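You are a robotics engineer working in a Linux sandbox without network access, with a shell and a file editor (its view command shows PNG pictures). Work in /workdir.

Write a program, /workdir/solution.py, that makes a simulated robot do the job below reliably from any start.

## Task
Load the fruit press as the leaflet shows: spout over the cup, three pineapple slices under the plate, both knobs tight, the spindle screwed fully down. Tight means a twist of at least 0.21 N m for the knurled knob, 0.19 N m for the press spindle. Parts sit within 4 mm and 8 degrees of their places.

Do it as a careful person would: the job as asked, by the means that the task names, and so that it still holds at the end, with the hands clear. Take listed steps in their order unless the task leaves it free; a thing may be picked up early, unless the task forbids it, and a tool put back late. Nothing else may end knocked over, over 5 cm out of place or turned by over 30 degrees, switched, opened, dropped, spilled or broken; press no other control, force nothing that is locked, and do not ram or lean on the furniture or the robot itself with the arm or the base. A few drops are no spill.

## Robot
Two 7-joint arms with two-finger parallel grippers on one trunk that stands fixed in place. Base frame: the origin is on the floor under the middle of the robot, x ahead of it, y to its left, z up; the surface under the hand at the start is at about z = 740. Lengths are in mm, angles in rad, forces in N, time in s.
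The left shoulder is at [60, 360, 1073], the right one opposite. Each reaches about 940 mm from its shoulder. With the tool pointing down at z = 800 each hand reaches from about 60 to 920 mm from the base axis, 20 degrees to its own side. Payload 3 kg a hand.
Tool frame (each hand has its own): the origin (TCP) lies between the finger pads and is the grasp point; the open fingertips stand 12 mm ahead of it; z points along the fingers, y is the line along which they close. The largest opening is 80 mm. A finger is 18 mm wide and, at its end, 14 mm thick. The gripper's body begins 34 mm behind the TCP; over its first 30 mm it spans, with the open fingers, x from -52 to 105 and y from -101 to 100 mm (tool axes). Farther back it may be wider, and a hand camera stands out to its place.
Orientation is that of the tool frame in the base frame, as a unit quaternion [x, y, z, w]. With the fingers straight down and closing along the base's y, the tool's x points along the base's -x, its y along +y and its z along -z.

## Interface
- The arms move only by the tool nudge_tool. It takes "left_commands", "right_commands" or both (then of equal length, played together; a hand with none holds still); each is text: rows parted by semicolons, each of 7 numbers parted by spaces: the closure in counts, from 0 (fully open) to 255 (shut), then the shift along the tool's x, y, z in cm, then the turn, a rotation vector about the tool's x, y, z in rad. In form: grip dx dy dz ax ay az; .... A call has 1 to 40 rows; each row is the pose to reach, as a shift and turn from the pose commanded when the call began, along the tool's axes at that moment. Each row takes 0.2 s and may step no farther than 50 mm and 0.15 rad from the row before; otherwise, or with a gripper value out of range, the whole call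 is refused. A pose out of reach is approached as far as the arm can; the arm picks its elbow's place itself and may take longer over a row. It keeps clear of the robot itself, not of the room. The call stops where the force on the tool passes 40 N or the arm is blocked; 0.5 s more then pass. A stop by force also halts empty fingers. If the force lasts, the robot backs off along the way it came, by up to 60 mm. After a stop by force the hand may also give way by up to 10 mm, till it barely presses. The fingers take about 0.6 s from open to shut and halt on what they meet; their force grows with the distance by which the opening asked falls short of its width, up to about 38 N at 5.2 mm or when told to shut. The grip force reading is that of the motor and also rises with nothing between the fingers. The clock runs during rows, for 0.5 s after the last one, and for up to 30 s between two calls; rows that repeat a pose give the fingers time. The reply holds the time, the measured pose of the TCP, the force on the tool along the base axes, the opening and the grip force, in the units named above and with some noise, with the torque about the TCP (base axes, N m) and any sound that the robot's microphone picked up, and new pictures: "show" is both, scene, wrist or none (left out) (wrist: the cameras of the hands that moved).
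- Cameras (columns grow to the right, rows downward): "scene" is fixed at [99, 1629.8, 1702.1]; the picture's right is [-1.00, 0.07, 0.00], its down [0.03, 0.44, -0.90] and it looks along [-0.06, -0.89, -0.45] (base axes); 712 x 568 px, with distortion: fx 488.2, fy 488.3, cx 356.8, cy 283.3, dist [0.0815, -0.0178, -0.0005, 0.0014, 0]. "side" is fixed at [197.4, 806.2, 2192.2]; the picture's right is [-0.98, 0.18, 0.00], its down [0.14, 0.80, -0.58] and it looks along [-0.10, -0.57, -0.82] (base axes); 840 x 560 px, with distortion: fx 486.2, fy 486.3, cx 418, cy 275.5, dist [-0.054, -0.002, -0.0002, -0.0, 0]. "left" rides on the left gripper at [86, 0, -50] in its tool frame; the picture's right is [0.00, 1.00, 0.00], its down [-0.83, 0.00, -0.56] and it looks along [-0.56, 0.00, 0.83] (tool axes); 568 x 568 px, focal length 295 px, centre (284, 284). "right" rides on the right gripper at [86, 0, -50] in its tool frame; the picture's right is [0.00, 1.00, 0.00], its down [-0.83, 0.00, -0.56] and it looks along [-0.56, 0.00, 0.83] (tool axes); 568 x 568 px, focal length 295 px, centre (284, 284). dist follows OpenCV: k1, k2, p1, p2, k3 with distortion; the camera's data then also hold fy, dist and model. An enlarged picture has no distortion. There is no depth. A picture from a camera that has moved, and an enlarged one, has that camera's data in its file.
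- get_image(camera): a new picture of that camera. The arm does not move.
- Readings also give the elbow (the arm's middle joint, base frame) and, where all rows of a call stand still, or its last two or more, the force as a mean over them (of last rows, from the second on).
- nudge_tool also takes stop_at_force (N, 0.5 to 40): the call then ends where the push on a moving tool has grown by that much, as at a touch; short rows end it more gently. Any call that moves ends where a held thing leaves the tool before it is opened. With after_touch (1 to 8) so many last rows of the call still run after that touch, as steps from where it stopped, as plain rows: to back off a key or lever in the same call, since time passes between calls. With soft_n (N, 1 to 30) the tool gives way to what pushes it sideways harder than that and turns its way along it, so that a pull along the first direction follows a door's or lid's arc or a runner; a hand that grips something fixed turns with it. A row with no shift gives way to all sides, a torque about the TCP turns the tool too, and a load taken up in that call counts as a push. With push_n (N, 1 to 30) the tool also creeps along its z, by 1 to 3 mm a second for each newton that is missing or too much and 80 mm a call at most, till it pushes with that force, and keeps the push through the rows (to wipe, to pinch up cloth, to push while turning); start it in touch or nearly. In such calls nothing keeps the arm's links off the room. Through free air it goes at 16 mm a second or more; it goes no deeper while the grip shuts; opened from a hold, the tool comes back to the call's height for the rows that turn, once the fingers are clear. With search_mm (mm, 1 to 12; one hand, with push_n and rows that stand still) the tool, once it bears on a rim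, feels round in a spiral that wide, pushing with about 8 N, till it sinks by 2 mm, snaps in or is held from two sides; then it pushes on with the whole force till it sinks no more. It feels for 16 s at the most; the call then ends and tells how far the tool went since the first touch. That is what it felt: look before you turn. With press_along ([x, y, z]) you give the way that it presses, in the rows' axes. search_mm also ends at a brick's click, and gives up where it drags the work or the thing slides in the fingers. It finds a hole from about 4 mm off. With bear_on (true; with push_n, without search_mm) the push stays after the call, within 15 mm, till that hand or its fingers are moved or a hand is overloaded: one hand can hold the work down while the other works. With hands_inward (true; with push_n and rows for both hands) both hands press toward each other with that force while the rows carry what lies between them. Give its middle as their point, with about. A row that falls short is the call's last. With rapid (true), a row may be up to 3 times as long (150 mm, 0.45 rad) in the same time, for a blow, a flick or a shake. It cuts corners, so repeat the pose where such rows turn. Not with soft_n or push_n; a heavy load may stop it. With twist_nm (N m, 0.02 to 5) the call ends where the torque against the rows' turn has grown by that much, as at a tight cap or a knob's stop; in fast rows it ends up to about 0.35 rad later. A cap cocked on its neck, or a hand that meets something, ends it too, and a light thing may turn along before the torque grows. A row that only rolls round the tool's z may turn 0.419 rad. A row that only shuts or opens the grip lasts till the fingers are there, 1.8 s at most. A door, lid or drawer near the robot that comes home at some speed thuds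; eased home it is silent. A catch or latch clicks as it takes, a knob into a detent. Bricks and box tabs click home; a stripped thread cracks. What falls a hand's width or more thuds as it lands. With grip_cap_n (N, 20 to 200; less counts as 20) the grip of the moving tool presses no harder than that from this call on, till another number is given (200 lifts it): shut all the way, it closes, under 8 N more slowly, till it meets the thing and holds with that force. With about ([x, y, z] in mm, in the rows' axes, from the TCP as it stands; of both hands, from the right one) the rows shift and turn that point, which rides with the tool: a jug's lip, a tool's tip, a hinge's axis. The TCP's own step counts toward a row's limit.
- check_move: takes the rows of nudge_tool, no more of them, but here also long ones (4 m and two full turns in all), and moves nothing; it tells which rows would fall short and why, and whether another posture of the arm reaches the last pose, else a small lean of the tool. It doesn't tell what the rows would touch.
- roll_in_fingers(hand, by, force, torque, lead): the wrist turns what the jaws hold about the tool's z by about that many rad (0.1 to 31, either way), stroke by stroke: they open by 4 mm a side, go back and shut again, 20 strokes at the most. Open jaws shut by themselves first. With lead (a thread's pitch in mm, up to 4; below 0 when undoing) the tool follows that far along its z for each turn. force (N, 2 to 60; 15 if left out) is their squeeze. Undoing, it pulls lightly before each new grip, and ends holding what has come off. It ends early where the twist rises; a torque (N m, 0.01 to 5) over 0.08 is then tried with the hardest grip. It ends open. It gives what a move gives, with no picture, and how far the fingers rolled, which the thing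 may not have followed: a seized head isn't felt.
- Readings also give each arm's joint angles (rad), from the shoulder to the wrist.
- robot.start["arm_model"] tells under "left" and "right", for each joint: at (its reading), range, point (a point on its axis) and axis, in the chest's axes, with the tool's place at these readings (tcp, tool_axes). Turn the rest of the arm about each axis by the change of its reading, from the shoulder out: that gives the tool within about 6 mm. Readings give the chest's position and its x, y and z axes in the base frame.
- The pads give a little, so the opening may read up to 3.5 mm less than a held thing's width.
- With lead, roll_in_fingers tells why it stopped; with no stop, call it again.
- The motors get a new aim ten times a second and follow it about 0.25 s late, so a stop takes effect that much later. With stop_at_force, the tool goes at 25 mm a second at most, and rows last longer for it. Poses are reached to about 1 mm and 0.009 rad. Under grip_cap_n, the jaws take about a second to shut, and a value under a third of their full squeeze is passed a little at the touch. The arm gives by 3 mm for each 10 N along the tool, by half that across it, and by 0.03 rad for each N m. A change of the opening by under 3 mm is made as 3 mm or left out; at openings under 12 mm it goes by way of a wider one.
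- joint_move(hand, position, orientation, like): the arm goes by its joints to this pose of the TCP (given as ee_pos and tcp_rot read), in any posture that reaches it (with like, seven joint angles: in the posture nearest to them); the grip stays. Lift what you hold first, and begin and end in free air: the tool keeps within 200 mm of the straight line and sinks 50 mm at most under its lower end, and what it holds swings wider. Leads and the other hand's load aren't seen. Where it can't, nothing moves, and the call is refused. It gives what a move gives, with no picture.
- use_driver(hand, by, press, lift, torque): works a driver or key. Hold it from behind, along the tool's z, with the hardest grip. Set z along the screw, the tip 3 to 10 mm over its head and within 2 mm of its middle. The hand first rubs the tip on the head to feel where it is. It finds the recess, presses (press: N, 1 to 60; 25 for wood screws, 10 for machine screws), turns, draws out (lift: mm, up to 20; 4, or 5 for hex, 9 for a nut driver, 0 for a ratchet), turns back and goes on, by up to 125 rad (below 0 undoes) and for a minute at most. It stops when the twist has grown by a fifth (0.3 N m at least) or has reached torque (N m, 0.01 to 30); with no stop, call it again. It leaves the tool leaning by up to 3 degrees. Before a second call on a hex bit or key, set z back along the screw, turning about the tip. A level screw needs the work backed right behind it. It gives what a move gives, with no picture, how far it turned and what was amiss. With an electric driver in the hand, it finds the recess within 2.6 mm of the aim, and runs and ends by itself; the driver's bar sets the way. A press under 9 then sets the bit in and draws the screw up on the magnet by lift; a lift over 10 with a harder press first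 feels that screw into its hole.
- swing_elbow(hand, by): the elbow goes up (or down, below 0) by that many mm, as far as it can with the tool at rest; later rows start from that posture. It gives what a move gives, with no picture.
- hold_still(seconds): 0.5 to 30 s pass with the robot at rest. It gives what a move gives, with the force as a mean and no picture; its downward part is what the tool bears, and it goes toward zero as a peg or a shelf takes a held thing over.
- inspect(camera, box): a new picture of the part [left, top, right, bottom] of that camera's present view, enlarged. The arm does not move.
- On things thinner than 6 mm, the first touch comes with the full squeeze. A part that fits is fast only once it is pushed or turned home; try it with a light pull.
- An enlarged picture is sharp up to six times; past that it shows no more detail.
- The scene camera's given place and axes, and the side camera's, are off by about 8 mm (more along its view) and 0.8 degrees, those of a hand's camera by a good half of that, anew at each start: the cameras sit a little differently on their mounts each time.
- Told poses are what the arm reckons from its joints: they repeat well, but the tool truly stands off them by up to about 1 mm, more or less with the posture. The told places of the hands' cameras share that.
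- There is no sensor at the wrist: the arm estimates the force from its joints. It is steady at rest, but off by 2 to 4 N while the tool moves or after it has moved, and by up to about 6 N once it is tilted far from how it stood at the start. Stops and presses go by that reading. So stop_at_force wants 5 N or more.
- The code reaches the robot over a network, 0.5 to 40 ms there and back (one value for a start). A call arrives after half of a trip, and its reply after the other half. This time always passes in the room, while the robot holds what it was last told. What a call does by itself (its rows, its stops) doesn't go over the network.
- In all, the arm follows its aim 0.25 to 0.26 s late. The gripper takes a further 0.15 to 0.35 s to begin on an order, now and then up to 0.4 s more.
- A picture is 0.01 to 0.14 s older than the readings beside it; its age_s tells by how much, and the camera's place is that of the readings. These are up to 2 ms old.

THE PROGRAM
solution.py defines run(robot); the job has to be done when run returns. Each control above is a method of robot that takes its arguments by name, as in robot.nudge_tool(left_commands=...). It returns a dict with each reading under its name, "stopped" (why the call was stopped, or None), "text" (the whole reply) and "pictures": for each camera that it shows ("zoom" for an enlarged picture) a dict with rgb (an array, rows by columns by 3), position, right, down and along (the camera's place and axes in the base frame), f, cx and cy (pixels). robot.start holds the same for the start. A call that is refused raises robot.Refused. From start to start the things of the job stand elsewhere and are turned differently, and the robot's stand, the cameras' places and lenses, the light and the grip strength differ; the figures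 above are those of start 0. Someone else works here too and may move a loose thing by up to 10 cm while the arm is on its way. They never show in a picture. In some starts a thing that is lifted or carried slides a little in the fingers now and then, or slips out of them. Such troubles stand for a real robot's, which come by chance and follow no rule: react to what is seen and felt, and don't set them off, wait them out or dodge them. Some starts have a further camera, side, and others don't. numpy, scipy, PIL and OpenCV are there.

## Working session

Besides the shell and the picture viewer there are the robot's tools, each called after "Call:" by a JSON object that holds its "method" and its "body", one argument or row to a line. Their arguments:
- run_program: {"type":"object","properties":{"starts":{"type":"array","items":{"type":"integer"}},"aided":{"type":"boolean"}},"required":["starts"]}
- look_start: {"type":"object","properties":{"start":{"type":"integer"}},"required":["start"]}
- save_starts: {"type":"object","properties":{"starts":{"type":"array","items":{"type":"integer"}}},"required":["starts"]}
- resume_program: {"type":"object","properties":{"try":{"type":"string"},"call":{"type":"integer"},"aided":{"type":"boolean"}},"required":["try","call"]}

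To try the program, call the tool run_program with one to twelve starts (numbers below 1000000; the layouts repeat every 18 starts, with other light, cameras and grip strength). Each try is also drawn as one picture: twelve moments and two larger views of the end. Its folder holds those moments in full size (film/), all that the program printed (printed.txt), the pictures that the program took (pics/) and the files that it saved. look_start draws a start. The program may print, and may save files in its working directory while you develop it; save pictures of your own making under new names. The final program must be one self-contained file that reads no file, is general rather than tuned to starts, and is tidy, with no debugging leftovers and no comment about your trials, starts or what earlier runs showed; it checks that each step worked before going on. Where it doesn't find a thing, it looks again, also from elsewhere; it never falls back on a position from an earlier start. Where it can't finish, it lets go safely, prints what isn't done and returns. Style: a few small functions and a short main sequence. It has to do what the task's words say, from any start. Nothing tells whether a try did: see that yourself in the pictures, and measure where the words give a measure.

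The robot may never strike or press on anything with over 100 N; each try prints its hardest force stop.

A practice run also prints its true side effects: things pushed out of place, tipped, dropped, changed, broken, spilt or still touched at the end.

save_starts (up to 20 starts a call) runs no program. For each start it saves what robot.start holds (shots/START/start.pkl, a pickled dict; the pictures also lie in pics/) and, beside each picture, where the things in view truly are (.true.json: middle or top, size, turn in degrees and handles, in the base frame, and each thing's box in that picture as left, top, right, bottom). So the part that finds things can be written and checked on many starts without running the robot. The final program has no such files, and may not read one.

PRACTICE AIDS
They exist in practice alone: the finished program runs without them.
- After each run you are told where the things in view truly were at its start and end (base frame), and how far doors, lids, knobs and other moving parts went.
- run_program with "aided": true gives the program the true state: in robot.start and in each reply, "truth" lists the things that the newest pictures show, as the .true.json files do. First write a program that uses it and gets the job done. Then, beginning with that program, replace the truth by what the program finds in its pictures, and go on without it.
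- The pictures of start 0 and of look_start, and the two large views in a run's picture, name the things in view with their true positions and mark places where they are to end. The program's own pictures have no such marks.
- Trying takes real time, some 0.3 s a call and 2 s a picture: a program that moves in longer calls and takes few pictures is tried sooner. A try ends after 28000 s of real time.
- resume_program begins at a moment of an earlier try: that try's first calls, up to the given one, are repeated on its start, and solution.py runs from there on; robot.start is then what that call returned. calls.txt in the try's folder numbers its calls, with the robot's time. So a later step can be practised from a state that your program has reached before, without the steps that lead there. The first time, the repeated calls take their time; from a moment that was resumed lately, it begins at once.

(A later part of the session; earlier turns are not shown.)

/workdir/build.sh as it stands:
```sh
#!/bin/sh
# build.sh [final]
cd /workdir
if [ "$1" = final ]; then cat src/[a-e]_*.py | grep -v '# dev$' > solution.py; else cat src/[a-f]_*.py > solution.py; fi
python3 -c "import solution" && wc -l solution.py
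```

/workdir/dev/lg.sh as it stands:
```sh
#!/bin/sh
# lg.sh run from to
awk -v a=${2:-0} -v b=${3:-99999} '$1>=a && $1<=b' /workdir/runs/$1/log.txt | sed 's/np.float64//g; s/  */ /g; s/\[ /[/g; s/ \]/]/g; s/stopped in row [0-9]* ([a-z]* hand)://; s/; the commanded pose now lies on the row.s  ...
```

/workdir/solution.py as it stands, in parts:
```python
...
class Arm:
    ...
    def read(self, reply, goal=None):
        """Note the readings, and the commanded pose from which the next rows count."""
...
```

Call:
{"method": "resume_program", "body": {
  "try": "033_start116",
  "call": 801,
  "aided": true
}}

```text
start 116: the program ran to its end; ended at 1998 s after 131 calls; force stops 0; side effects: none; picture: runs/034_start116/film.png
truly, at the start (base frame, mm): fruit press frame middle [600.0, -50.0, 829.0], turned -90.0 degrees; juice cup middle [681.0, 295.0, 764.0], turned -43.0 degrees; spouted juice pan middle [647.0, 157.0, 755.0], turned -90.0 degrees; perforated sleeve middle [672.0, 384.0, 775.0], turned -87.0 degrees; pineapple slice middle [557.0, 292.0, 752.0], turned -157.0 degrees; pineapple slice middle [366.0, 317.0, 748.0], turned -103.0 degrees; pineapple slice middle [538.0, 129.0, 752.0], turned 10.0 degrees; press plate middle [532.0, -451.0, 757.0], turned -123.0 degrees; press crossbar middle [596.0, -309.0, 770.0], turned -92.0 degrees; knurled knob middle [720.0, -191.0, 751.0], turned -62.0 degrees; knurled knob middle [433.0, -400.0, 749.0], turned 178.0 degrees; press spindle middle [544.0, -205.0, 765.0], turned 88.0 degrees; press parts board middle [596.0, -309.0, 765.0], turned -92.0 degrees; fruit press leaflet middle [871.0, -66.0, 873.0], turned -91.0 degrees; red press tray middle [610.0, 215.0, 745.0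], turned -90.0 degrees
truly, at the end (base frame, mm): fruit press frame middle [600.0, -51.0, 829.0], turned -91.0 degrees; juice cup middle [538.0, -51.0, 772.0], turned -25.0 degrees; spouted juice pan middle [616.0, -51.0, 807.0], turned -90.0 degrees; perforated sleeve middle [631.0, -51.0, 835.0], turned -121.0 degrees; pineapple slice middle [631.0, -54.0, 829.0], turned -173.0 degrees; pineapple slice middle [632.0, -49.0, 846.0], turned -105.0 degrees; pineapple slice middle [630.0, -52.0, 812.0], turned -9.0 degrees; press plate middle [632.0, -52.0, 866.0], turned -78.0 degrees; press crossbar middle [630.0, -52.0, 902.0], turned -91.0 degrees; knurled knob middle [631.0, 16.0, 915.0], turned 37.0 degrees; knurled knob middle [630.0, -120.0, 915.0], turned -145.0 degrees; press spindle middle [630.0, -52.0, 924.0], turned 23.0 degrees; press parts board middle [596.0, -309.0, 765.0], turned -92.0 degrees
```

```bash
cd /workdir && ./build.sh final; awk 'length>120' solution.py | wc -l; grep -n "log(\|DEV\|dev\b\|said(\|trace(\|keep(\|mishap(\|open(\|pickle\|truth" solution.py; python3 -m pyflakes solution.py 2>&1 | head; python3 - <<'EOF'
import ast,re
src=open('/workdir/solution.py').read(); t=ast.parse(src)
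names=[n.name for n in ast.walk(t) if isinstance(n,(ast.FunctionDef,ast.ClassDef))]
print('unused:',[n for n in names if len(re.findall(r'\b%s\b'%n,src))<2])
print('longest:',sorted(((n.end_lineno-n.lineno+1,n.name) for n in ast.walk(t) if isinstance(n,ast.FunctionDef)),reverse=True)[:8])
import builtins
defined={n.id for n in ast.walk(t) if isinstance(n,ast.Name) and isinstance(n.ctx,ast.Store)}|set(names)|{a.arg for a in ast.walk(t) if isinstance(a,ast.arg)}|{(a.asname or a.name) for n in ast.walk(t) if isinstance(n,(ast.Import,ast.ImportFrom)) for a in n.names}|set(dir(builtins))|{h.name for h in ast.walk(t) if isinstance(h,ast.ExceptHandler)}
print('undefined:',{n.id for n in ast.walk(t) if isinstance(n,ast.Name)}-defined)
EOF
tail -32 solution.py
```

```text
1487 solution.py
0
python3.13: No module named pyflakes
unused: []
longest: [(34, 'install'), (31, 'easiest'), (28, 'guesses'), (27, 'step'), (27, 'calibrate'), (26, 'plan_aside'), (25, 'locate'), (24, 'track_frame')]
undefined: set()
    attempts(bench, thing.kind.name, step)


def load_press(bench, todo):
    bench.take_stock()
    frame, = bench.all(FRAME)
    by_distance = lambda kind: sorted(bench.all(kind), key=lambda t: norm(t.key - frame.key))
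    for kind, seat in (CUP, shift(0, -92, 12)), (PAN, shift(0, 0, 56)), (SLEEVE, shift(0, 0, 60)):
        install(bench, *bench.all(kind), seat)
        todo.pop(0)
    for layer, thing in enumerate(by_distance(SLICE)):
        install(bench, thing, shift(0, 0, 64 + 17 * layer))
    todo.pop(0)
    for kind, seat in (PLATE, shift(0, 0, 115)), (BAR, shift(0, 0, 152)):
        install(bench, *bench.all(kind), seat)
        todo.pop(0)
    for side, thing in zip(BOTH, by_distance(KNOB)):
        fasten(bench, thing, shift(68 * side, 0, 166), 7, 1.25)
    todo.pop(0)
    fasten(bench, *bench.all(SPINDLE), shift(0, 0, 139.5), 12, 2)
    todo.pop(0)


def run(robot):
    bench, todo = Bench(robot), ['cup', 'pan', 'sleeve', 'slices', 'plate', 'crossbar', 'knobs', 'spindle']
    try:
        load_press(bench, todo)
    except Exception as why:
        print('Stopped: %s. Not done: %s.' % (why, ', '.join(todo)))
    for clear_up in (recover, Bench.make_way):
        with contextlib.suppress(Retry, robot.Refused):
            clear_up(bench)
```

```bash
cd /workdir && cp solution.py dev/final_035.py
```

```text
(no output)
```

Call:
{"method": "run_program", "body": {
  "starts": [124,125,126,127,128,129,130,131]
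}}

```text
start 124: the program ran to its end; ended at 1711 s after 731 calls; force stops 1, the hardest at 85 N; side effects: none; picture: runs/035_start124/film.png
truly, at the start (base frame, mm): fruit press frame middle [723.0, -53.0, 829.0], turned -93.0 degrees; juice cup middle [766.0, 381.0, 760.0], turned 159.0 degrees; spouted juice pan middle [747.0, 157.0, 755.0], turned -90.0 degrees; perforated sleeve middle [745.0, 278.0, 779.0], turned 14.0 degrees; pineapple slice middle [465.0, 229.0, 748.0], turned 108.0 degrees; pineapple slice middle [548.0, 382.0, 748.0], turned 89.0 degrees; pineapple slice middle [638.0, 129.0, 752.0], turned 10.0 degrees; press plate middle [691.0, -445.0, 757.0], turned 174.0 degrees; press crossbar middle [700.0, -305.0, 770.0], turned -90.0 degrees; knurled knob middle [787.0, -243.0, 759.0], turned -177.0 degrees; knurled knob middle [566.0, -423.0, 749.0], turned -30.0 degrees; press spindle middle [780.0, -371.0, 767.0], turned -26.0 degrees; press parts board middle [700.0, -305.0, 765.0], turned -90.0 degrees; red press tray middle [710.0, 215.0, 745.0], turned -90.0 degrees; fruit press leaflet middle [948.0, -39.0, 873.0], turned -91.0 degrees
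truly, at the end (base frame, mm): fruit press frame middle [723.0, -53.0, 829.0], turned -93.0 degrees; juice cup middle [660.0, -50.0, 772.0], turned 176.0 degrees; spouted juice pan middle [739.0, -54.0, 807.0], turned -93.0 degrees; perforated sleeve middle [753.0, -56.0, 835.0], turned -3.0 degrees; pineapple slice middle [753.0, -55.0, 829.0], turned 85.0 degrees; pineapple slice middle [753.0, -55.0, 846.0], turned 94.0 degrees; pineapple slice middle [753.0, -55.0, 812.0], turned -24.0 degrees; press plate middle [754.0, -55.0, 866.0], turned -116.0 degrees; press crossbar middle [753.0, -55.0, 902.0], turned -93.0 degrees; knurled knob middle [756.0, 13.0, 915.0], turned 166.0 degrees; knurled knob middle [750.0, -123.0, 915.0], turned -41.0 degrees; press spindle middle [753.0, -55.0, 924.0], turned -162.0 degrees
spindle: stopped in row 5 (right hand): the held thing left the tool; the commanded pose is now the measured one; trying again

start 125: the program ran to its end; ended at 1458 s after 602 calls; force stops 0; side effects: none; picture: runs/035_start125/film.png
truly, at the start (base frame, mm): fruit press frame middle [701.0, -139.0, 829.0], turned -94.0 degrees; juice cup middle [745.0, 280.0, 760.0], turned -131.0 degrees; spouted juice pan middle [771.0, 69.0, 755.0], turned -85.0 degrees; perforated sleeve middle [798.0, 180.0, 779.0], turned -85.0 degrees; pineapple slice middle [647.0, 116.0, 752.0], turned -175.0 degrees; pineapple slice middle [497.0, 200.0, 748.0], turned 118.0 degrees; pineapple slice middle [665.0, 31.0, 752.0], turned 15.0 degrees; press plate middle [554.0, -521.0, 757.0], turned 41.0 degrees; press crossbar middle [690.0, -403.0, 770.0], turned -89.0 degrees; knurled knob middle [773.0, -354.0, 759.0], turned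 25.0 degrees; knurled knob middle [539.0, -423.0, 749.0], turned 161.0 degrees; press spindle middle [773.0, -520.0, 762.0], turned -89.0 degrees; press parts board middle [690.0, -403.0, 765.0], turned -89.0 degrees; red press tray middle [728.0, 123.0, 745.0], turned -85.0 degrees
truly, at the end (base frame, mm): fruit press frame middle [701.0, -139.0, 829.0], turned -94.0 degrees; juice cup middle [638.0, -135.0, 772.0], turned -123.0 degrees; spouted juice pan middle [716.0, -140.0, 807.0], turned -93.0 degrees; perforated sleeve middle [731.0, -140.0, 835.0], turned -139.0 degrees; pineapple slice middle [729.0, -143.0, 829.0], turned 178.0 degrees; pineapple slice middle [732.0, -141.0, 846.0], turned 101.0 degrees; pineapple slice middle [732.0, -142.0, 812.0], turned 24.0 degrees; press plate middle [730.0, -141.0, 866.0], turned 67.0 degrees; press crossbar middle [730.0, -141.0, 902.0], turned -94.0 degrees; knurled knob middle [735.0, -74.0, 915.0], turned 0.0 degrees; knurled knob middle [726.0, -209.0, 915.0], turned 158.0 degrees; press spindle middle [730.0, -141.0, 924.0], turned -90.0 degrees; press parts board middle [687.0, -402.0, 765.0], turned -88.0 degrees

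start 126: the program ran to its end; ended at 1635 s after 643 calls; force stops 0; side effects: none; picture: runs/035_start126/film.png
truly, at the start (base frame, mm): fruit press frame middle [673.0, -36.0, 829.0], turned 1.0 degrees; juice cup middle [725.0, 305.0, 764.0], turned -90.0 degrees; spouted juice pan middle [748.0, 157.0, 755.0], turned -90.0 degrees; perforated sleeve middle [785.0, 265.0, 779.0], turned -90.0 degrees; pineapple slice middle [638.0, 301.0, 752.0], turned -90.0 degrees; pineapple slice middle [502.0, 183.0, 748.0], turned -27.0 degrees; pineapple slice middle [629.0, 161.0, 752.0], turned -163.0 degrees; press plate middle [555.0, -463.0, 757.0], turned 93.0 degrees; press crossbar middle [703.0, -351.0, 770.0], turned -97.0 degrees; knurled knob middle [815.0, -441.0, 754.0], turned -20.0 degrees; knurled knob middle [597.0, -399.0, 759.0], turned 88.0 degrees; press spindle middle [631.0, -242.0, 765.0], turned 100.0 degrees; red press tray middle [710.0, 215.0, 745.0], turned -90.0 degrees; press parts board middle [703.0, -351.0, 765.0], turned -97.0 degrees
truly, at the end (base frame, mm): fruit press frame middle [673.0, -36.0, 829.0], turned 1.0 degrees; juice cup middle [675.0, -99.0, 772.0], turned -123.0 degrees; spouted juice pan middle [674.0, -20.0, 807.0], turned 2.0 degrees; perforated sleeve middle [674.0, -6.0, 835.0], turned -96.0 degrees; pineapple slice middle [672.0, -4.0, 846.0], turned -80.0 degrees; pineapple slice middle [672.0, -6.0, 829.0], turned 7.0 degrees; pineapple slice middle [675.0, -6.0, 812.0], turned -142.0 degrees; press plate middle [673.0, -7.0, 866.0], turned 127.0 degrees; press crossbar middle [673.0, -6.0, 902.0], turned 2.0 degrees; knurled knob middle [741.0, -5.0, 915.0], turned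 -125.0 degrees; knurled knob middle [605.0, -8.0, 915.0], turned 101.0 degrees; press spindle middle [673.0, -6.0, 924.0], turned -104.0 degrees

start 127: the program ran to its end; ended at 1431 s after 614 calls; force stops 0; side effects: none; picture: runs/035_start127/film.png
truly, at the start (base frame, mm): fruit press frame middle [648.0, -180.0, 829.0], turned -90.0 degrees; juice cup middle [675.0, 155.0, 764.0], turned -90.0 degrees; spouted juice pan middle [698.0, 7.0, 755.0], turned -90.0 degrees; perforated sleeve middle [735.0, 115.0, 779.0], turned -90.0 degrees; pineapple slice middle [526.0, 223.0, 748.0], turned -50.0 degrees; pineapple slice middle [412.0, 38.0, 748.0], turned 127.0 degrees; pineapple slice middle [588.0, -21.0, 752.0], turned 10.0 degrees; press plate middle [570.0, -614.0, 751.0], turned -47.0 degrees; press crossbar middle [659.0, -459.0, 770.0], turned -93.0 degrees; knurled knob middle [563.0, -362.0, 759.0], turned -146.0 degrees; knurled knob middle [503.0, -511.0, 749.0], turned 116.0 degrees; press spindle middle [760.0, -358.0, 764.0], turned 45.0 degrees; red press tray middle [660.0, 65.0, 745.0], turned -90.0 degrees; press parts board middle [659.0, -459.0, 765.0], turned -93.0 degrees
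truly, at the end (base frame, mm): fruit press frame middle [648.0, -180.0, 829.0], turned -90.0 degrees; juice cup middle [586.0, -181.0, 772.0], turned -56.0 degrees; spouted juice pan middle [664.0, -180.0, 807.0], turned -90.0 degrees; perforated sleeve middle [678.0, -181.0, 835.0], turned -116.0 degrees; pineapple slice middle [681.0, -181.0, 846.0], turned -59.0 degrees; pineapple slice middle [677.0, -181.0, 829.0], turned 91.0 degrees; pineapple slice middle [678.0, -181.0, 812.0], turned -10.0 degrees; press plate middle [678.0, -181.0, 866.0], turned 2.0 degrees; press crossbar middle [679.0, -180.0, 902.0], turned -90.0 degrees; knurled knob middle [678.0, -112.0, 915.0], turned -155.0 degrees; knurled knob middle [678.0, -248.0, 915.0], turned 117.0 degrees; press spindle middle [679.0, -180.0, 924.0], turned -123.0 degrees; press parts board middle [659.0, -459.0, 765.0], turned -93.0 degrees
knob: the fingers missed it; trying again

start 128: the program ran to its end; ended at 1628 s after 701 calls; force stops 0; side effects: none; picture: runs/035_start128/film.png
truly, at the start (base frame, mm): fruit press frame middle [642.0, -113.0, 829.0], turned -92.0 degrees; juice cup middle [736.0, 322.0, 760.0], turned 62.0 degrees; spouted juice pan middle [698.0, 93.0, 755.0], turned -92.0 degrees; perforated sleeve middle [739.0, 200.0, 779.0], turned -92.0 degrees; pineapple slice middle [593.0, 241.0, 752.0], turned -92.0 degrees; pineapple slice middle [518.0, 276.0, 748.0], turned -103.0 degrees; pineapple slice middle [587.0, 69.0, 752.0], turned 8.0 degrees; press plate middle [510.0, -442.0, 751.0], turned 168.0 degrees; press crossbar middle [652.0, -366.0, 770.0], turned -82.0 degrees; knurled knob middle [738.0, -493.0, 754.0], turned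 17.0 degrees; knurled knob middle [591.0, -396.0, 759.0], turned -16.0 degrees; press spindle middle [746.0, -390.0, 762.0], turned 111.0 degrees; red press tray middle [662.0, 152.0, 745.0], turned -92.0 degrees; press parts board middle [652.0, -366.0, 765.0], turned -82.0 degrees; fruit press leaflet middle [919.0, -65.0, 873.0], turned -92.0 degrees
truly, at the end (base frame, mm): fruit press frame middle [642.0, -113.0, 829.0], turned -92.0 degrees; juice cup middle [579.0, -110.0, 772.0], turned 81.0 degrees; spouted juice pan middle [657.0, -114.0, 807.0], turned -92.0 degrees; perforated sleeve middle [672.0, -115.0, 835.0], turned -99.0 degrees; pineapple slice middle [672.0, -117.0, 829.0], turned -82.0 degrees; pineapple slice middle [673.0, -115.0, 846.0], turned -87.0 degrees; pineapple slice middle [673.0, -114.0, 812.0], turned -6.0 degrees; press plate middle [672.0, -115.0, 866.0], turned -154.0 degrees; press crossbar middle [673.0, -114.0, 902.0], turned -92.0 degrees; knurled knob middle [670.0, -182.0, 915.0], turned 24.0 degrees; knurled knob middle [675.0, -46.0, 915.0], turned 2.0 degrees; press spindle middle [673.0, -114.0, 924.0], turned -139.0 degrees; press parts board middle [652.0, -366.0, 765.0], turned -82.0 degrees

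start 129: the program ran to its end; ended at 1410 s after 581 calls; force stops 0; side effects: none; picture: runs/035_start129/film.png
truly, at the start (base frame, mm): fruit press frame middle [670.0, -56.0, 829.0], turned -89.0 degrees; juice cup middle [697.0, 383.0, 760.0], turned -47.0 degrees; spouted juice pan middle [697.0, 157.0, 755.0], turned -90.0 degrees; perforated sleeve middle [735.0, 265.0, 779.0], turned -90.0 degrees; pineapple slice middle [525.0, 375.0, 748.0], turned 171.0 degrees; pineapple slice middle [448.0, 231.0, 748.0], turned 8.0 degrees; pineapple slice middle [573.0, 127.0, 752.0], turned -24.0 degrees; press plate middle [503.0, -438.0, 751.0], turned 92.0 degrees; press crossbar middle [654.0, -302.0, 770.0], turned -89.0 degrees; knurled knob middle [566.0, -197.0, 759.0], turned -83.0 degrees; knurled knob middle [576.0, -354.0, 759.0], turned -124.0 degrees; press spindle middle [602.0, -262.0, 767.0], turned 32.0 degrees; red press tray middle [660.0, 215.0, 745.0], turned -90.0 degrees; press parts board middle [654.0, -302.0, 765.0], turned -89.0 degrees
truly, at the end (base frame, mm): fruit press frame middle [670.0, -56.0, 829.0], turned -90.0 degrees; juice cup middle [608.0, -57.0, 772.0], turned -28.0 degrees; spouted juice pan middle [686.0, -56.0, 807.0], turned -90.0 degrees; perforated sleeve middle [702.0, -57.0, 835.0], turned -99.0 degrees; pineapple slice middle [700.0, -56.0, 846.0], turned 177.0 degrees; pineapple slice middle [699.0, -55.0, 829.0], turned -16.0 degrees; pineapple slice middle [701.0, -54.0, 812.0], turned -33.0 degrees; press plate middle [702.0, -57.0, 866.0], turned 134.0 degrees; press crossbar middle [700.0, -57.0, 902.0], turned -90.0 degrees; knurled knob middle [700.0, 12.0, 915.0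], turned -128.0 degrees; knurled knob middle [700.0, -124.0, 915.0], turned -128.0 degrees; press spindle middle [700.0, -57.0, 924.0], turned -88.0 degrees; press parts board middle [654.0, -302.0, 765.0], turned -89.0 degrees

start 130: the program ran to its end; ended at 1670 s after 716 calls; force stops 0; side effects: none; picture: runs/035_start130/film.png
truly, at the start (base frame, mm): fruit press frame middle [598.0, -50.0, 829.0], turned -91.0 degrees; juice cup middle [721.0, 377.0, 760.0], turned 75.0 degrees; spouted juice pan middle [662.0, 139.0, 755.0], turned -89.0 degrees; perforated sleeve middle [697.0, 248.0, 779.0], turned -89.0 degrees; pineapple slice middle [549.0, 281.0, 752.0], turned -89.0 degrees; pineapple slice middle [392.0, 233.0, 748.0], turned 16.0 degrees; pineapple slice middle [553.0, 109.0, 752.0], turned 11.0 degrees; press plate middle [460.0, -340.0, 757.0], turned 38.0 degrees; press crossbar middle [596.0, -314.0, 770.0], turned -86.0 degrees; knurled knob middle [721.0, -322.0, 749.0], turned 27.0 degrees; knurled knob middle [471.0, -441.0, 754.0], turned -80.0 degrees; press spindle middle [672.0, -234.0, 767.0], turned -118.0 degrees; red press tray middle [623.0, 196.0, 745.0], turned -89.0 degrees; press parts board middle [596.0, -314.0, 765.0], turned -86.0 degrees; fruit press leaflet middle [859.0, -120.0, 873.0], turned -90.0 degrees
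truly, at the end (base frame, mm): fruit press frame middle [598.0, -50.0, 829.0], turned -91.0 degrees; juice cup middle [537.0, -49.0, 772.0], turned 100.0 degrees; spouted juice pan middle [614.0, -51.0, 807.0], turned -91.0 degrees; perforated sleeve middle [628.0, -51.0, 835.0], turned -105.0 degrees; pineapple slice middle [630.0, -50.0, 829.0], turned -115.0 degrees; pineapple slice middle [628.0, -51.0, 846.0], turned -12.0 degrees; pineapple slice middle [628.0, -52.0, 812.0], turned -3.0 degrees; press plate middle [627.0, -50.0, 866.0], turned 86.0 degrees; press crossbar middle [628.0, -51.0, 902.0], turned -91.0 degrees; knurled knob middle [630.0, 17.0, 915.0], turned 114.0 degrees; knurled knob middle [627.0, -119.0, 915.0], turned -56.0 degrees; press spindle middle [628.0, -51.0, 924.0], turned -124.0 degrees; press parts board middle [596.0, -314.0, 765.0], turned -86.0 degrees
crossbar: stopped in row 5 (right hand): the held thing left the tool; the commanded pose is now the measured one; trying again

start 131: the program ran to its end; ended at 1572 s after 673 calls; force stops 0; side effects: none; picture: runs/035_start131/film.png
truly, at the start (base frame, mm): fruit press frame middle [601.0, -215.0, 829.0], turned -93.0 degrees; juice cup middle [603.0, 140.0, 764.0], turned 179.0 degrees; spouted juice pan middle [646.0, -17.0, 755.0], turned -94.0 degrees; perforated sleeve middle [692.0, 88.0, 779.0], turned -94.0 degrees; pineapple slice middle [502.0, 232.0, 748.0], turned -31.0 degrees; pineapple slice middle [541.0, 49.0, 752.0], turned -44.0 degrees; pineapple slice middle [535.0, -37.0, 752.0], turned 6.0 degrees; press plate middle [470.0, -518.0, 757.0], turned -88.0 degrees; press crossbar middle [607.0, -470.0, 770.0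], turned -89.0 degrees; knurled knob middle [725.0, -379.0, 753.0], turned 144.0 degrees; knurled knob middle [556.0, -585.0, 759.0], turned -127.0 degrees; press spindle middle [701.0, -537.0, 767.0], turned 63.0 degrees; press parts board middle [607.0, -470.0, 765.0], turned -89.0 degrees; red press tray middle [613.0, 43.0, 745.0], turned -94.0 degrees; fruit press leaflet middle [876.0, -199.0, 873.0], turned -90.0 degrees
truly, at the end (base frame, mm): fruit press frame middle [601.0, -215.0, 829.0], turned -93.0 degrees; juice cup middle [540.0, -212.0, 772.0], turned -176.0 degrees; spouted juice pan middle [617.0, -215.0, 807.0], turned -93.0 degrees; perforated sleeve middle [632.0, -217.0, 835.0], turned -82.0 degrees; pineapple slice middle [629.0, -217.0, 846.0], turned -51.0 degrees; pineapple slice middle [631.0, -217.0, 829.0], turned -71.0 degrees; pineapple slice middle [631.0, -218.0, 812.0], turned -18.0 degrees; press plate middle [633.0, -218.0, 866.0], turned -60.0 degrees; press crossbar middle [632.0, -217.0, 902.0], turned -93.0 degrees; knurled knob middle [634.0, -149.0, 915.0], turned -123.0 degrees; knurled knob middle [628.0, -284.0, 915.0], turned -116.0 degrees; press spindle middle [632.0, -217.0, 924.0], turned -95.0 degrees; press parts board middle [607.0, -470.0, 765.0], turned -89.0 degrees
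```

```bash
cd /workdir; ls runs/035_start124 runs/035_start124/film; grep -v "s \(nudge_tool\|get_image\|check_move\)$" runs/035_start124/calls.txt | cut -c1-200 | tail -40; cat runs/035_start124/printed.txt
```

```text
runs/035_start124:
calls.txt
film
film.png
pics
printed.txt
solution.py

runs/035_start124/film:
00_0s.png
01_45s.png
02_112s.png
03_166s.png
04_235s.png
05_331s.png
06_511s.png
07_752s.png
08_1025s.png
09_1217s.png
10_1459s.png
11_1711s.png
190 292.8 s joint_move
461 751.6 s roll_in_fingers
462 815.9 s roll_in_fingers
463 852.2 s roll_in_fingers
464 860.2 s roll_in_fingers
465 876.8 s roll_in_fingers
527 1024.8 s roll_in_fingers
528 1089.5 s roll_in_fingers
529 1126.3 s roll_in_fingers
530 1142.1 s roll_in_fingers
531 1154.9 s roll_in_fingers
565 1197.5 s hold_still
719 1582.9 s roll_in_fingers
720 1645.7 s roll_in_fingers
721 1679.9 s roll_in_fingers
722 1693.2 s roll_in_fingers
spindle: stopped in row 5 (right hand): the held thing left the tool; the commanded pose is now the measured one; trying again
```

View /workdir/runs/035_start124/film.png

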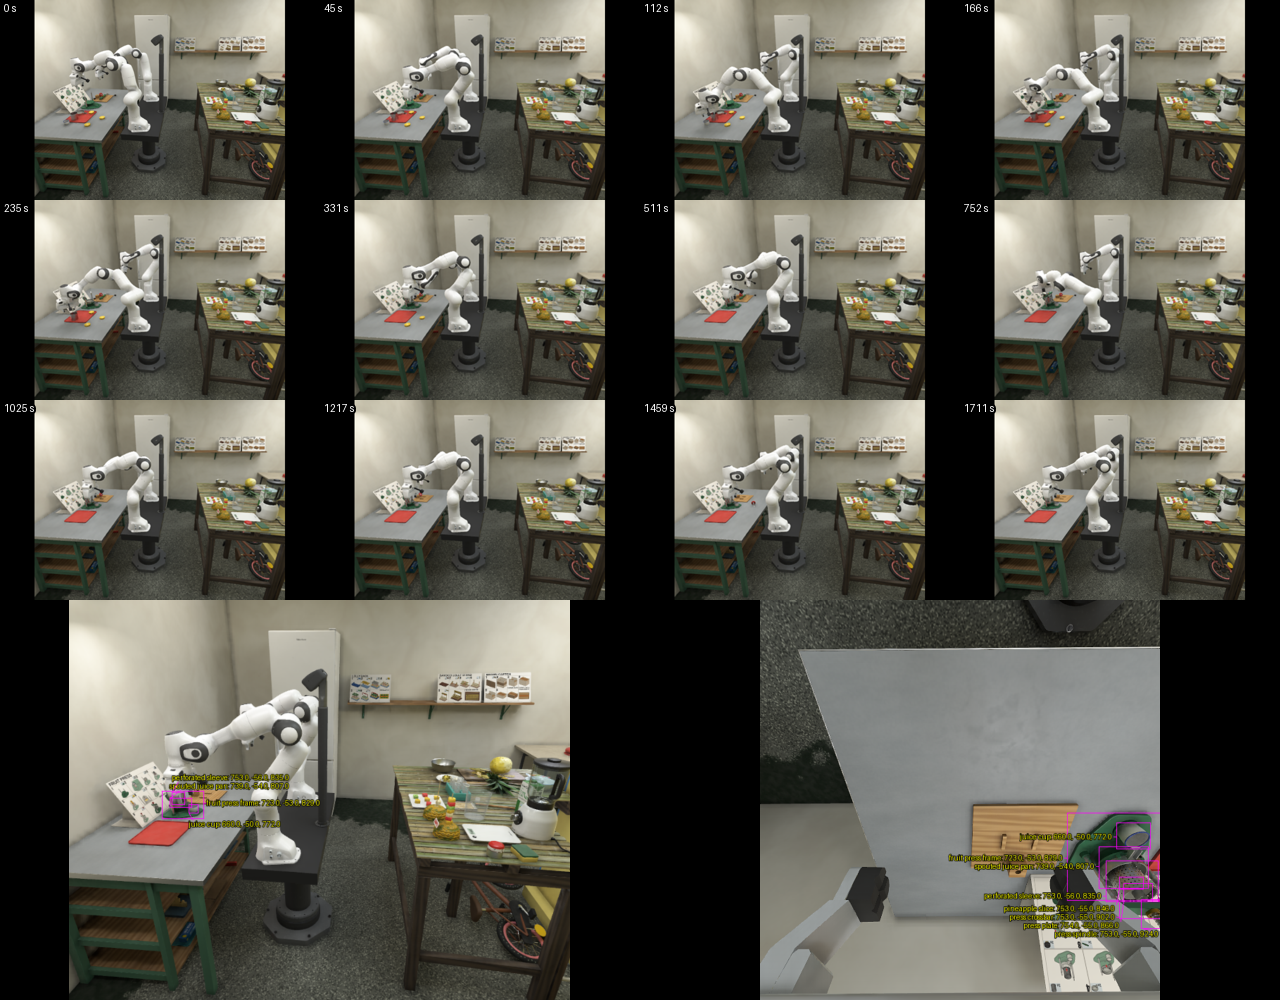

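```bash
cd /workdir && python3 - <<'EOF'
L=[l.split() for l in open('runs/035_start124/calls.txt')]
out=[];pt=0
for l in L:
    if not l[0].isdigit(): continue
    n,t,name=int(l[0]),float(l[1]),l[3]
    if n>=532 and name!='check_move': out.append('%d:%s%.1f'%(n,{'nudge_tool':'','get_image':'I'}.get(name,name),t-pt) if name!='get_image' else 'I%d'%n)
    pt=t
print(' '.join(out))
EOF
ls runs/035_start124/pics/*.png | sed 's/.*\///' | sort -n | tail -48 | tr '\n' ' '
```

```text
532:1.7 534:1.1 535:2.0 I536 538:2.8 I539 541:3.6 I542 544:2.6 I545 547:2.6 I548 550:2.6 I551 554:4.7 I555 556:1.2 I557 558:1.5 559:1.1 560:4.3 561:1.1 I562 563:1.1 564:1.3 565:hold_still2.0 566:1.6 567:1.7 569:1.5 570:3.6 I571 573:2.6 I574 576:3.0 I577 579:2.6 I580 582:3.6 I583 585:2.6 I586 588:3.6 I589 591:2.6 I592 593:15.5 594:4.5 596:1.7 I597 599:3.6 I600 602:5.3 I603 605:3.2 I606 608:3.2 I609 611:4.3 I612 614:5.5 I615 616:0.7 617:3.5 619:1.7 I620 622:3.6 I623 625:5.4 I626 628:3.2 I629 631:3.2 I632 633:3.1 635:4.8 I636 638:5.6 I639 640:33.5 642:4.8 I643 645:3.2 I646 647:5.4 649:4.3 I650 652:2.9 I653 656:3.4 I657 658:1.2 I659 660:1.4 661:1.1 662:4.3 663:1.1 I664 665:1.0 666:1.5 667:6.0 I668 669:3.7 670:1.1 671:1.7 672:5.8 674:4.7 I675 677:2.2 I678 679:25.3 682:4.7 I683 684:1.2 I685 686:2.0 687:1.7 688:4.4 689:1.5 I690 691:1.0 692:1.5 693:6.0 I694 695:1.5 I696 697:1.7 698:1.1 699:3.8 700:1.1 701:1.8 702:1.7 704:1.1 705:5.7 I706 708:2.1 I709 711:4.1 I712 713:1.4 I714 715:1.4 716:1.1 717:3.7 718:1.7 719:roll_in_fingers63.7 720:roll_in_fingers62.8 721:roll_in_fingers34.2 722:roll_in_fingers13.3 723:1.7 725:1.1 726:5.1 I727 729:2.1 I730 731:7.4
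599_right.png 602_right.png 606_right.png 608_right.png 613_right.png 622_right.png 625_right.png 629_right.png 632_right.png 635_right.png 638_right.png 641_right.png 644_right.png 649_left.png 652_left.png 656_left.png 659_left.png 662_left.png 665_left.png 668_left.png 673_right.png 676_right.png 679_right.png 682_right.png 685_right.png 689_right.png 692_right.png 697_left.png 700_left.png 704_right.png 707_right.png 711_right.png 713_right.png 718_right.png 722_right.png 729_left.png 732_left.png 738_right.png 740_right.png 745_right.png 749_right.png 751_right.png 761_right.png 764_right.png 767_right.png 769_right.png 784_right.png 787_right.png 
```

```bash
cd /workdir && for r in runs/02[69]* runs/033*; do echo -n "${r#runs/}: "; awk '/^[0-9]+ /{n=$1} /hardest press/{ if($(NF-1)!=p){printf "%s@%s ", $(NF-1), n; p=$(NF-1)} } /stops so far/{s=$NF} END{print "stops",s}' $r/texts.txt; done; grep -m1 -B2 -A26 "^414 " runs/033_start116/texts.txt | cut -c1-160 | grep -v "^left\|chest"; W=200 dev/lg.sh 033_start116 400 420
```

```text
026_start100: stops 
026_start101: stops 
026_start102: stops 
026_start103: stops 
026_start104: stops 
026_start105: stops 
026_start106: stops 
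026_start107: stops 
029_start108: stops 
029_start109: stops 
029_start110: stops N
029_start111: stops 
029_start112: stops 
029_start113: stops 
029_start114: stops 
029_start115: stops 
033_start116: 45@414 stops 2
033_start117: stops 
033_start118: stops 
033_start119: stops 
033_start120: stops 
033_start121: stops 
033_start122: stops 
033_start123: stops 
stopped in row 5 (right hand): the held thing left the tool; the commanded pose is now the measured one
414 time: 608.0
right_ee_pos: [720.9, -184.4, 776.7]
right_tcp_rot: [-0.027, 0.995, 0.005, 0.093]
right_contact_force: [-0.5, 0.0, 0.9]
right_torque: [-0.13, -0.13, -0.22]
right_width: 44.8
right_finger_force: 0.0
right_joint angles: [0.421, 0.787, -0.159, 1.782, 0.175, 0.403, 0.11]
right_elbow: [322.0, -256.9, 1239.1]
right joints allow a turn about the tool's z of: [2.443, -4.538]
the right forearm leant on something, up to 45 N
hardest press of base, trunk or arm so far: 45 N
stops so far: 1
stopped in row 36 (right hand): the arm was blocked (forearm on something outside); the commanded pose is now the measured one
415 time: 609.5
 404 586 track frame 0.65 [629.3 -51.1 796.] t0.1 [err [-0.4 -1. -0.7] t0] moved [-1.2 -1. -0.1] scores [0.65]
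 404 586 track pan 0.78 [629.7 -50.6 807.] t0.0 [err [-0.4 -1.7 0.] t0] moved [-0. -0.1 0.] scores [0.69, 0.78]
 407 592 plan right cost 0.9 room 8 w 29 pick [726.5 -184.5 755.4 0.5 -10. 0. 3.1] put [629.4 17.2 927.7 9.7 -2.6 0. 75.] 14
 411 597 sight knob 0.72 [726.4 -184.3 752.7] t0.0 [err [0.4 -0.3 0.2] t0] moved [-0. 0.2 -0.4]
 414 608 stop right  the arm was blocked (forearm on something outside); the commanded pose is now the measured one [720.9 -184.4 776.7] of [726.4 -184.3 755.4] w 44.8
 415 610 stop right  the arm was blocked (forearm on something outside); the commanded pose is now the measured one [724.2 -184.4 764.1] of [726.4 -184.3 755.4] w 44.8
 415 610 RETRY knob something is in the way
```

```bash
cd /workdir && cat > solution.py <<'EOF'
def run(robot):
    print('\n'.join(l for l in robot.start['text'].split('\n') if not l.startswith(('chest','right_'))))
    print('--'); print('\n'.join(l for l in robot.hold_still(seconds=.5)['text'].split('\n') if 'so far' in l or 'force' in l))
EOF
```

```text
(no output)
```

Call:
{"method": "resume_program", "body": {
  "try": "035_start124",
  "call": 464
}}

```text
start 124: the program ran to its end; ended at 861 s after 1 calls; force stops 1, the hardest at 85 N; side effects: none; picture: runs/036_start124/film.png
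truly, at the start (base frame, mm): fruit press frame middle [723.0, -53.0, 829.0], turned -93.0 degrees; juice cup middle [766.0, 381.0, 760.0], turned 159.0 degrees; spouted juice pan middle [747.0, 157.0, 755.0], turned -90.0 degrees; perforated sleeve middle [745.0, 278.0, 779.0], turned 14.0 degrees; pineapple slice middle [465.0, 229.0, 748.0], turned 108.0 degrees; pineapple slice middle [548.0, 382.0, 748.0], turned 89.0 degrees; pineapple slice middle [638.0, 129.0, 752.0], turned 10.0 degrees; press plate middle [691.0, -445.0, 757.0], turned 174.0 degrees; press crossbar middle [700.0, -305.0, 770.0], turned -90.0 degrees; knurled knob middle [787.0, -243.0, 759.0], turned -177.0 degrees; knurled knob middle [566.0, -423.0, 749.0], turned -30.0 degrees; press spindle middle [780.0, -371.0, 767.0], turned -26.0 degrees; press parts board middle [700.0, -305.0, 765.0], turned -90.0 degrees; red press tray middle [710.0, 215.0, 745.0], turned -90.0 degrees; fruit press leaflet middle [948.0, -39.0, 873.0], turned -91.0 degrees
truly, at the end (base frame, mm): fruit press frame middle [723.0, -53.0, 829.0], turned -93.0 degrees; juice cup middle [660.0, -49.0, 772.0], turned 176.0 degrees; spouted juice pan middle [739.0, -54.0, 807.0], turned -92.0 degrees; perforated sleeve middle [753.0, -55.0, 835.0], turned -3.0 degrees; pineapple slice middle [753.0, -55.0, 829.0], turned 86.0 degrees; pineapple slice middle [753.0, -54.0, 846.0], turned 94.0 degrees; pineapple slice middle [753.0, -55.0, 812.0], turned -24.0 degrees; press plate middle [754.0, -55.0, 866.0], turned -116.0 degrees; press crossbar middle [753.0, -55.0, 902.0], turned -93.0 degrees; knurled knob middle [756.0, 14.0, 915.0], turned 166.0 degrees; knurled knob middle [566.0, -423.0, 749.0],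 turned -30.0 degrees; press spindle middle [780.0, -371.0, 767.0], turned -26.0 degrees; fruit press leaflet middle [948.0, -39.0, 873.0], turned -91.0 degrees; red press tray middle [710.0, 215.0, 745.0], turned -90.0 degrees; press parts board middle [700.0, -305.0, 765.0], turned -90.0 degrees
time: 860.2
left_ee_pos: [755.5, 13.0, 924.4]
left_tcp_rot: [0.739, 0.674, -0.002, -0.003]
left_contact_force: [0.7, -1.2, -0.1]
left_mean force: [0.6, -1.37, -0.17]
left_torque: [0.24, -0.07, -0.01]
left_width: 43.4
left_finger_force: 0.1
left_joint angles: [0.33, 0.946, 0.234, 1.009, -0.199, 1.213, -1.124]
left_elbow: [340.9, 243.8, 1193.1]
stops so far: 1, the hardest at 85 N
fingers rolled: 0.995
strokes: 1
--
left_contact_force: [0.8, -1.3, -0.2]
left_mean force: [0.68, -1.27, -0.18]
left_finger_force: 0.1
right_contact_force: [-2.1, -1.4, 1.3]
right_mean force: [-2.05, -1.4, 1.26]
right_finger_force: 0.1
stops so far: 1, the hardest at 85 N
```

```bash
cd /workdir && python3 - <<'EOF'
L=[l.split() for l in open('runs/035_start124/calls.txt')]
out=[];pt=0
for l in L:
    if not l[0].isdigit(): continue
    n,t,name=int(l[0]),float(l[1]),l[3]
    if 55<=n<=464 and name!='check_move': out.append('%d:%s%.1f'%(n,{'nudge_tool':''}.get(name,name[:4]),t-pt) if name!='get_image' else 'I')
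    pt=t
print(' '.join(out))
EOF
W=150 dev/lg.sh 026_start106 0 260 | grep -i "plan\|stop\|INSTALL\|search\|put" | grep -v "no plan"
```

```text
55:3.7 I 58:2.8 I 62:3.6 I 64:1.2 I 66:1.4 67:1.0 68:4.3 69:1.4 I 71:1.0 72:1.5 73:3.8 I 75:1.3 I 77:1.6 78:2.9 79:3.9 80:1.1 81:1.7 82:5.1 84:4.6 I 87:2.6 I 89:5.0 91:1.1 92:4.1 I 95:2.7 I 98:4.8 105:4.1 I 107:1.4 I 109:2.0 110:0.9 111:5.1 112:1.1 I 114:1.0 115:1.5 116:3.0 I 118:1.4 I 120:1.5 121:5.1 122:3.9 123:1.1 124:1.8 125:5.0 127:4.2 I 130:2.8 I 132:5.0 134:1.3 135:3.7 I 138:2.2 I 154:2.8 I 156:1.1 I 158:1.0 159:1.0 160:3.5 161:1.6 I 163:1.0 164:1.5 165:4.6 I 167:1.3 I 169:1.7 170:1.1 171:3.9 172:1.4 173:1.7 174:5.2 176:4.2 I 179:2.8 I 181:5.0 183:1.2 184:3.9 I 187:2.2 I 189:4.9 190:join2.7 195:5.3 I 197:1.2 I 199:1.2 200:1.0 201:4.7 202:1.5 I 204:1.0 205:1.5 206:3.8 I 208:1.2 I 210:1.5 211:1.3 212:3.9 213:1.1 214:1.7 216:1.1 217:5.2 I 220:2.0 I 222:6.6 224:3.8 I 226:3.9 228:4.6 I 230:4.8 233:5.5 I 235:1.2 I 237:1.6 238:0.9 239:4.5 240:1.7 I 242:1.0 243:1.5 244:3.8 I 246:1.3 I 248:1.6 249:1.1 250:3.9 251:1.1 252:1.7 254:1.1 255:5.3 I 258:2.1 I 261:4.3 262:3.7 263:2.5 264:2.0 265:1.8 266:2.3 268:1.3 269:5.2 I 272:2.1 I 274:6.6 276:3.2 I 279:2.2 I 291:2.0 I 293:1.2 I 295:1.2 296:1.0 297:4.5 298:1.5 I 300:1.0 301:1.5 302:4.8 I 304:1.3 I 306:1.5 307:1.3 308:3.9 309:1.2 310:1.7 311:5.2 313:6.8 I 316:2.1 I 319:4.0 320:3.9 321:1.9 322:2.0 323:1.5 324:2.3 326:1.5 327:4.2 I 330:2.1 I 333:5.4 I 336:2.2 I 347:3.5 I 349:1.2 I 351:2.8 352:0.9 353:4.7 354:1.2 I 356:1.0 357:1.5 358:4.9 I 360:1.3 I 362:1.5 363:0.9 364:3.9 365:1.6 366:1.7 368:1.3 369:3.9 I 372:2.1 I 375:4.7 I 378:2.6 I 382:4.4 I 384:1.2 I 386:1.6 387:1.0 388:3.7 389:1.1 I 391:1.0 392:1.5 393:3.3 I 395:1.5 I 397:1.7 398:1.3 399:3.9 400:1.4 401:1.7 403:1.5 404:3.7 I 407:2.9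 I 410:3.9 I 413:3.6 I 416:3.6 I 419:3.5 I 423:4.1 I 425:1.2 I 427:1.3 428:0.9 429:6.9 430:1.6 I 432:1.0 433:1.5 434:3.7 I 436:1.3 I 438:1.7 439:1.1 440:3.7 441:1.2 442:1.1 443:1.8 444:4.8 446:1.1 447:4.2 I 450:2.8 I 453:2.2 I 455:1.4 I 457:2.6 458:1.0 459:3.5 460:2.0 461:roll65.8 462:roll64.3 463:roll36.3 464:roll8.0
 52 97 INSTALL cup
 61 108 plan left cost 1.4 room 8 w 49.7 pick [766.3 380.7 779. -6.5 -7.6 0. -40.2] put [660.9 -50.3 791.4 -5.4 -8.4 0. -32.8] 7
 80 139 put short -0.2 off [0.2 -0.5]
 89 155 INSTALL pan
 105 174 plan left cost 6.1 room 5 w 21 pick [698.5 155.6 759.9 0.2 -30. 0. 0.4] put [688.6 -52.1 811.8 -1.4 -30. 0. -2.8] 6
 123 206 stop left  FORCE [688.6 -52.5 812.5] of [688.2 -52.6 811.1] w 20.8
 123 206 put short 0.4 off [0.4 0.1]
 132 221 INSTALL sleeve
 156 240 plan left cost 5.4 room 8 w 70 pick [745.3 277.3 808.5 -6.8 -7.3 0. -43.1] put [752.9 -54.6 863.6 -8.9 -4.6 0. -62.6] 20
 174 268 put short 0.8 off [0.6 -0.2]
 183 283 INSTALL slice
 197 302 plan right cost 3.6 room 8 w 54 pick [638.3 128.9 765.3 19.6 -4.1 0. 78.] put [753. -54.8 885.2 13.5 -14.7 0. 42.5] 8
 215 332 put short -0.8 off [0.4 0.2]
 224 343 INSTALL slice
 234 360 plan right cost 2.3 room 8 w 54 pick [464.7 228.9 760.2 9.7 -2.2 0. 77.] put [753. -54.6 884.8 6.7 -7.4 0. 42.4] 2
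 252 390 put short -0.9 off [0.2 0.3]
```

```bash
cd /workdir && cat > solution.py <<'EOF'
def run(robot):
    print('\n'.join(l for l in robot.start['text'].split('\n') if not l.startswith(('chest','right_','left_')) or 'ee_pos' in l or 'contact' in l or 'width' in l))
EOF
```

```text
(no output)
```

Call:
{"method": "resume_program", "body": {
  "try": "035_start124",
  "call": 265
}}

```text
start 124: the program ran to its end; ended at 413 s after 0 calls; force stops 1, the hardest at 85 N; side effects: press slice0 is still touched; picture: runs/037_start124/film.png
truly, at the start (base frame, mm): fruit press frame middle [723.0, -53.0, 829.0], turned -93.0 degrees; juice cup middle [766.0, 381.0, 760.0], turned 159.0 degrees; spouted juice pan middle [747.0, 157.0, 755.0], turned -90.0 degrees; perforated sleeve middle [745.0, 278.0, 779.0], turned 14.0 degrees; pineapple slice middle [465.0, 229.0, 748.0], turned 108.0 degrees; pineapple slice middle [548.0, 382.0, 748.0], turned 89.0 degrees; pineapple slice middle [638.0, 129.0, 752.0], turned 10.0 degrees; press plate middle [691.0, -445.0, 757.0], turned 174.0 degrees; press crossbar middle [700.0, -305.0, 770.0], turned -90.0 degrees; knurled knob middle [787.0, -243.0, 759.0], turned -177.0 degrees; knurled knob middle [566.0, -423.0, 749.0], turned -30.0 degrees; press spindle middle [780.0, -371.0, 767.0], turned -26.0 degrees; press parts board middle [700.0, -305.0, 765.0], turned -90.0 degrees; red press tray middle [710.0, 215.0, 745.0], turned -90.0 degrees; fruit press leaflet middle [948.0, -39.0, 873.0], turned -91.0 degrees
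truly, at the end (base frame, mm): fruit press frame middle [723.0, -53.0, 829.0], turned -93.0 degrees; juice cup middle [660.0, -50.0, 772.0], turned 176.0 degrees; spouted juice pan middle [738.0, -54.0, 807.0], turned -92.0 degrees; perforated sleeve middle [752.0, -55.0, 835.0], turned -3.0 degrees; pineapple slice middle [753.0, -55.0, 829.0], turned 85.0 degrees; pineapple slice middle [548.0, 382.0, 748.0], turned 89.0 degrees; pineapple slice middle [753.0, -55.0, 812.0], turned -24.0 degrees; press plate middle [691.0, -445.0, 757.0], turned 174.0 degrees; press crossbar middle [700.0, -305.0, 770.0], turned -90.0 degrees; knurled knob middle [787.0, -243.0, 759.0], turned -177.0 degrees; knurled knob middle [566.0, -423.0, 749.0], turned -30.0 degrees; press spindle middle [780.0, -371.0, 767.0], turned -26.0 degrees; fruit press leaflet middle [948.0, -39.0, 873.0], turned -91.0 degrees; press parts board middle [700.0, -305.0, 765.0], turned -90.0 degrees; red press tray middle [710.0, 215.0, 745.0], turned -90.0 degrees
time: 413.2
left_ee_pos: [399.6, 449.6, 1080.1]
left_contact_force: [0.1, -0.4, -0.1]
left_width: 80.1
right_ee_pos: [751.7, -52.9, 849.9]
right_contact_force: [-1.9, 0.1, 0.8]
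right_width: 0.0
right joints allow a turn about the tool's z of: [2.967, -3.316]
stops so far: 1, the hardest at 85 N
```

Call:
{"method": "resume_program", "body": {
  "try": "035_start124",
  "call": 123
}}

```text
start 124: the program ran to its end; ended at 204 s after 0 calls; force stops 1, the hardest at 85 N; side effects: none; picture: runs/038_start124/film.png
truly, at the start (base frame, mm): fruit press frame middle [723.0, -53.0, 829.0], turned -93.0 degrees; juice cup middle [766.0, 381.0, 760.0], turned 159.0 degrees; spouted juice pan middle [747.0, 157.0, 755.0], turned -90.0 degrees; perforated sleeve middle [745.0, 278.0, 779.0], turned 14.0 degrees; pineapple slice middle [465.0, 229.0, 748.0], turned 108.0 degrees; pineapple slice middle [548.0, 382.0, 748.0], turned 89.0 degrees; pineapple slice middle [638.0, 129.0, 752.0], turned 10.0 degrees; press plate middle [691.0, -445.0, 757.0], turned 174.0 degrees; press crossbar middle [700.0, -305.0, 770.0], turned -90.0 degrees; knurled knob middle [787.0, -243.0, 759.0], turned -177.0 degrees; knurled knob middle [566.0, -423.0, 749.0], turned -30.0 degrees; press spindle middle [780.0, -371.0, 767.0], turned -26.0 degrees; press parts board middle [700.0, -305.0, 765.0], turned -90.0 degrees; red press tray middle [710.0, 215.0, 745.0], turned -90.0 degrees; fruit press leaflet middle [948.0, -39.0, 873.0], turned -91.0 degrees
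truly, at the end (base frame, mm): fruit press frame middle [723.0, -53.0, 829.0], turned -93.0 degrees; juice cup middle [660.0, -50.0, 772.0], turned 176.0 degrees; spouted juice pan middle [739.0, -54.0, 807.0], turned -92.0 degrees; perforated sleeve middle [745.0, 278.0, 779.0], turned 14.0 degrees; pineapple slice middle [465.0, 229.0, 748.0], turned 108.0 degrees; pineapple slice middle [548.0, 382.0, 748.0], turned 89.0 degrees; pineapple slice middle [638.0, 129.0, 752.0], turned 10.0 degrees; press plate middle [691.0, -445.0, 757.0], turned 174.0 degrees; press crossbar middle [700.0, -305.0, 770.0], turned -90.0 degrees; knurled knob middle [787.0, -243.0, 759.0], turned -177.0 degrees; knurled knob middle [566.0, -423.0, 749.0], turned -30.0 degrees; press spindle middle [780.0, -371.0, 767.0], turned -26.0 degrees; fruit press leaflet middle [948.0, -39.0, 873.0], turned -91.0 degrees; press parts board middle [700.0, -305.0, 765.0], turned -90.0 degrees; red press tray middle [710.0, 215.0, 745.0], turned -90.0 degrees
time: 204.3
left_ee_pos: [687.4, -52.7, 811.3]
left_contact_force: [-1.9, 1.3, -0.9]
left_width: 30.8
right_ee_pos: [400.7, -450.0, 1080.7]
right_contact_force: [-1.8, -0.1, 2.5]
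right_width: 80.1
left joints allow a turn about the tool's z of: [5.061, -1.92]
stops so far: 1, the hardest at 85 N
stopped in row 1 (left hand): the force on the tool passed its limit at 85 N (the readings are from after the stop); the commanded pose is now the measured one
```

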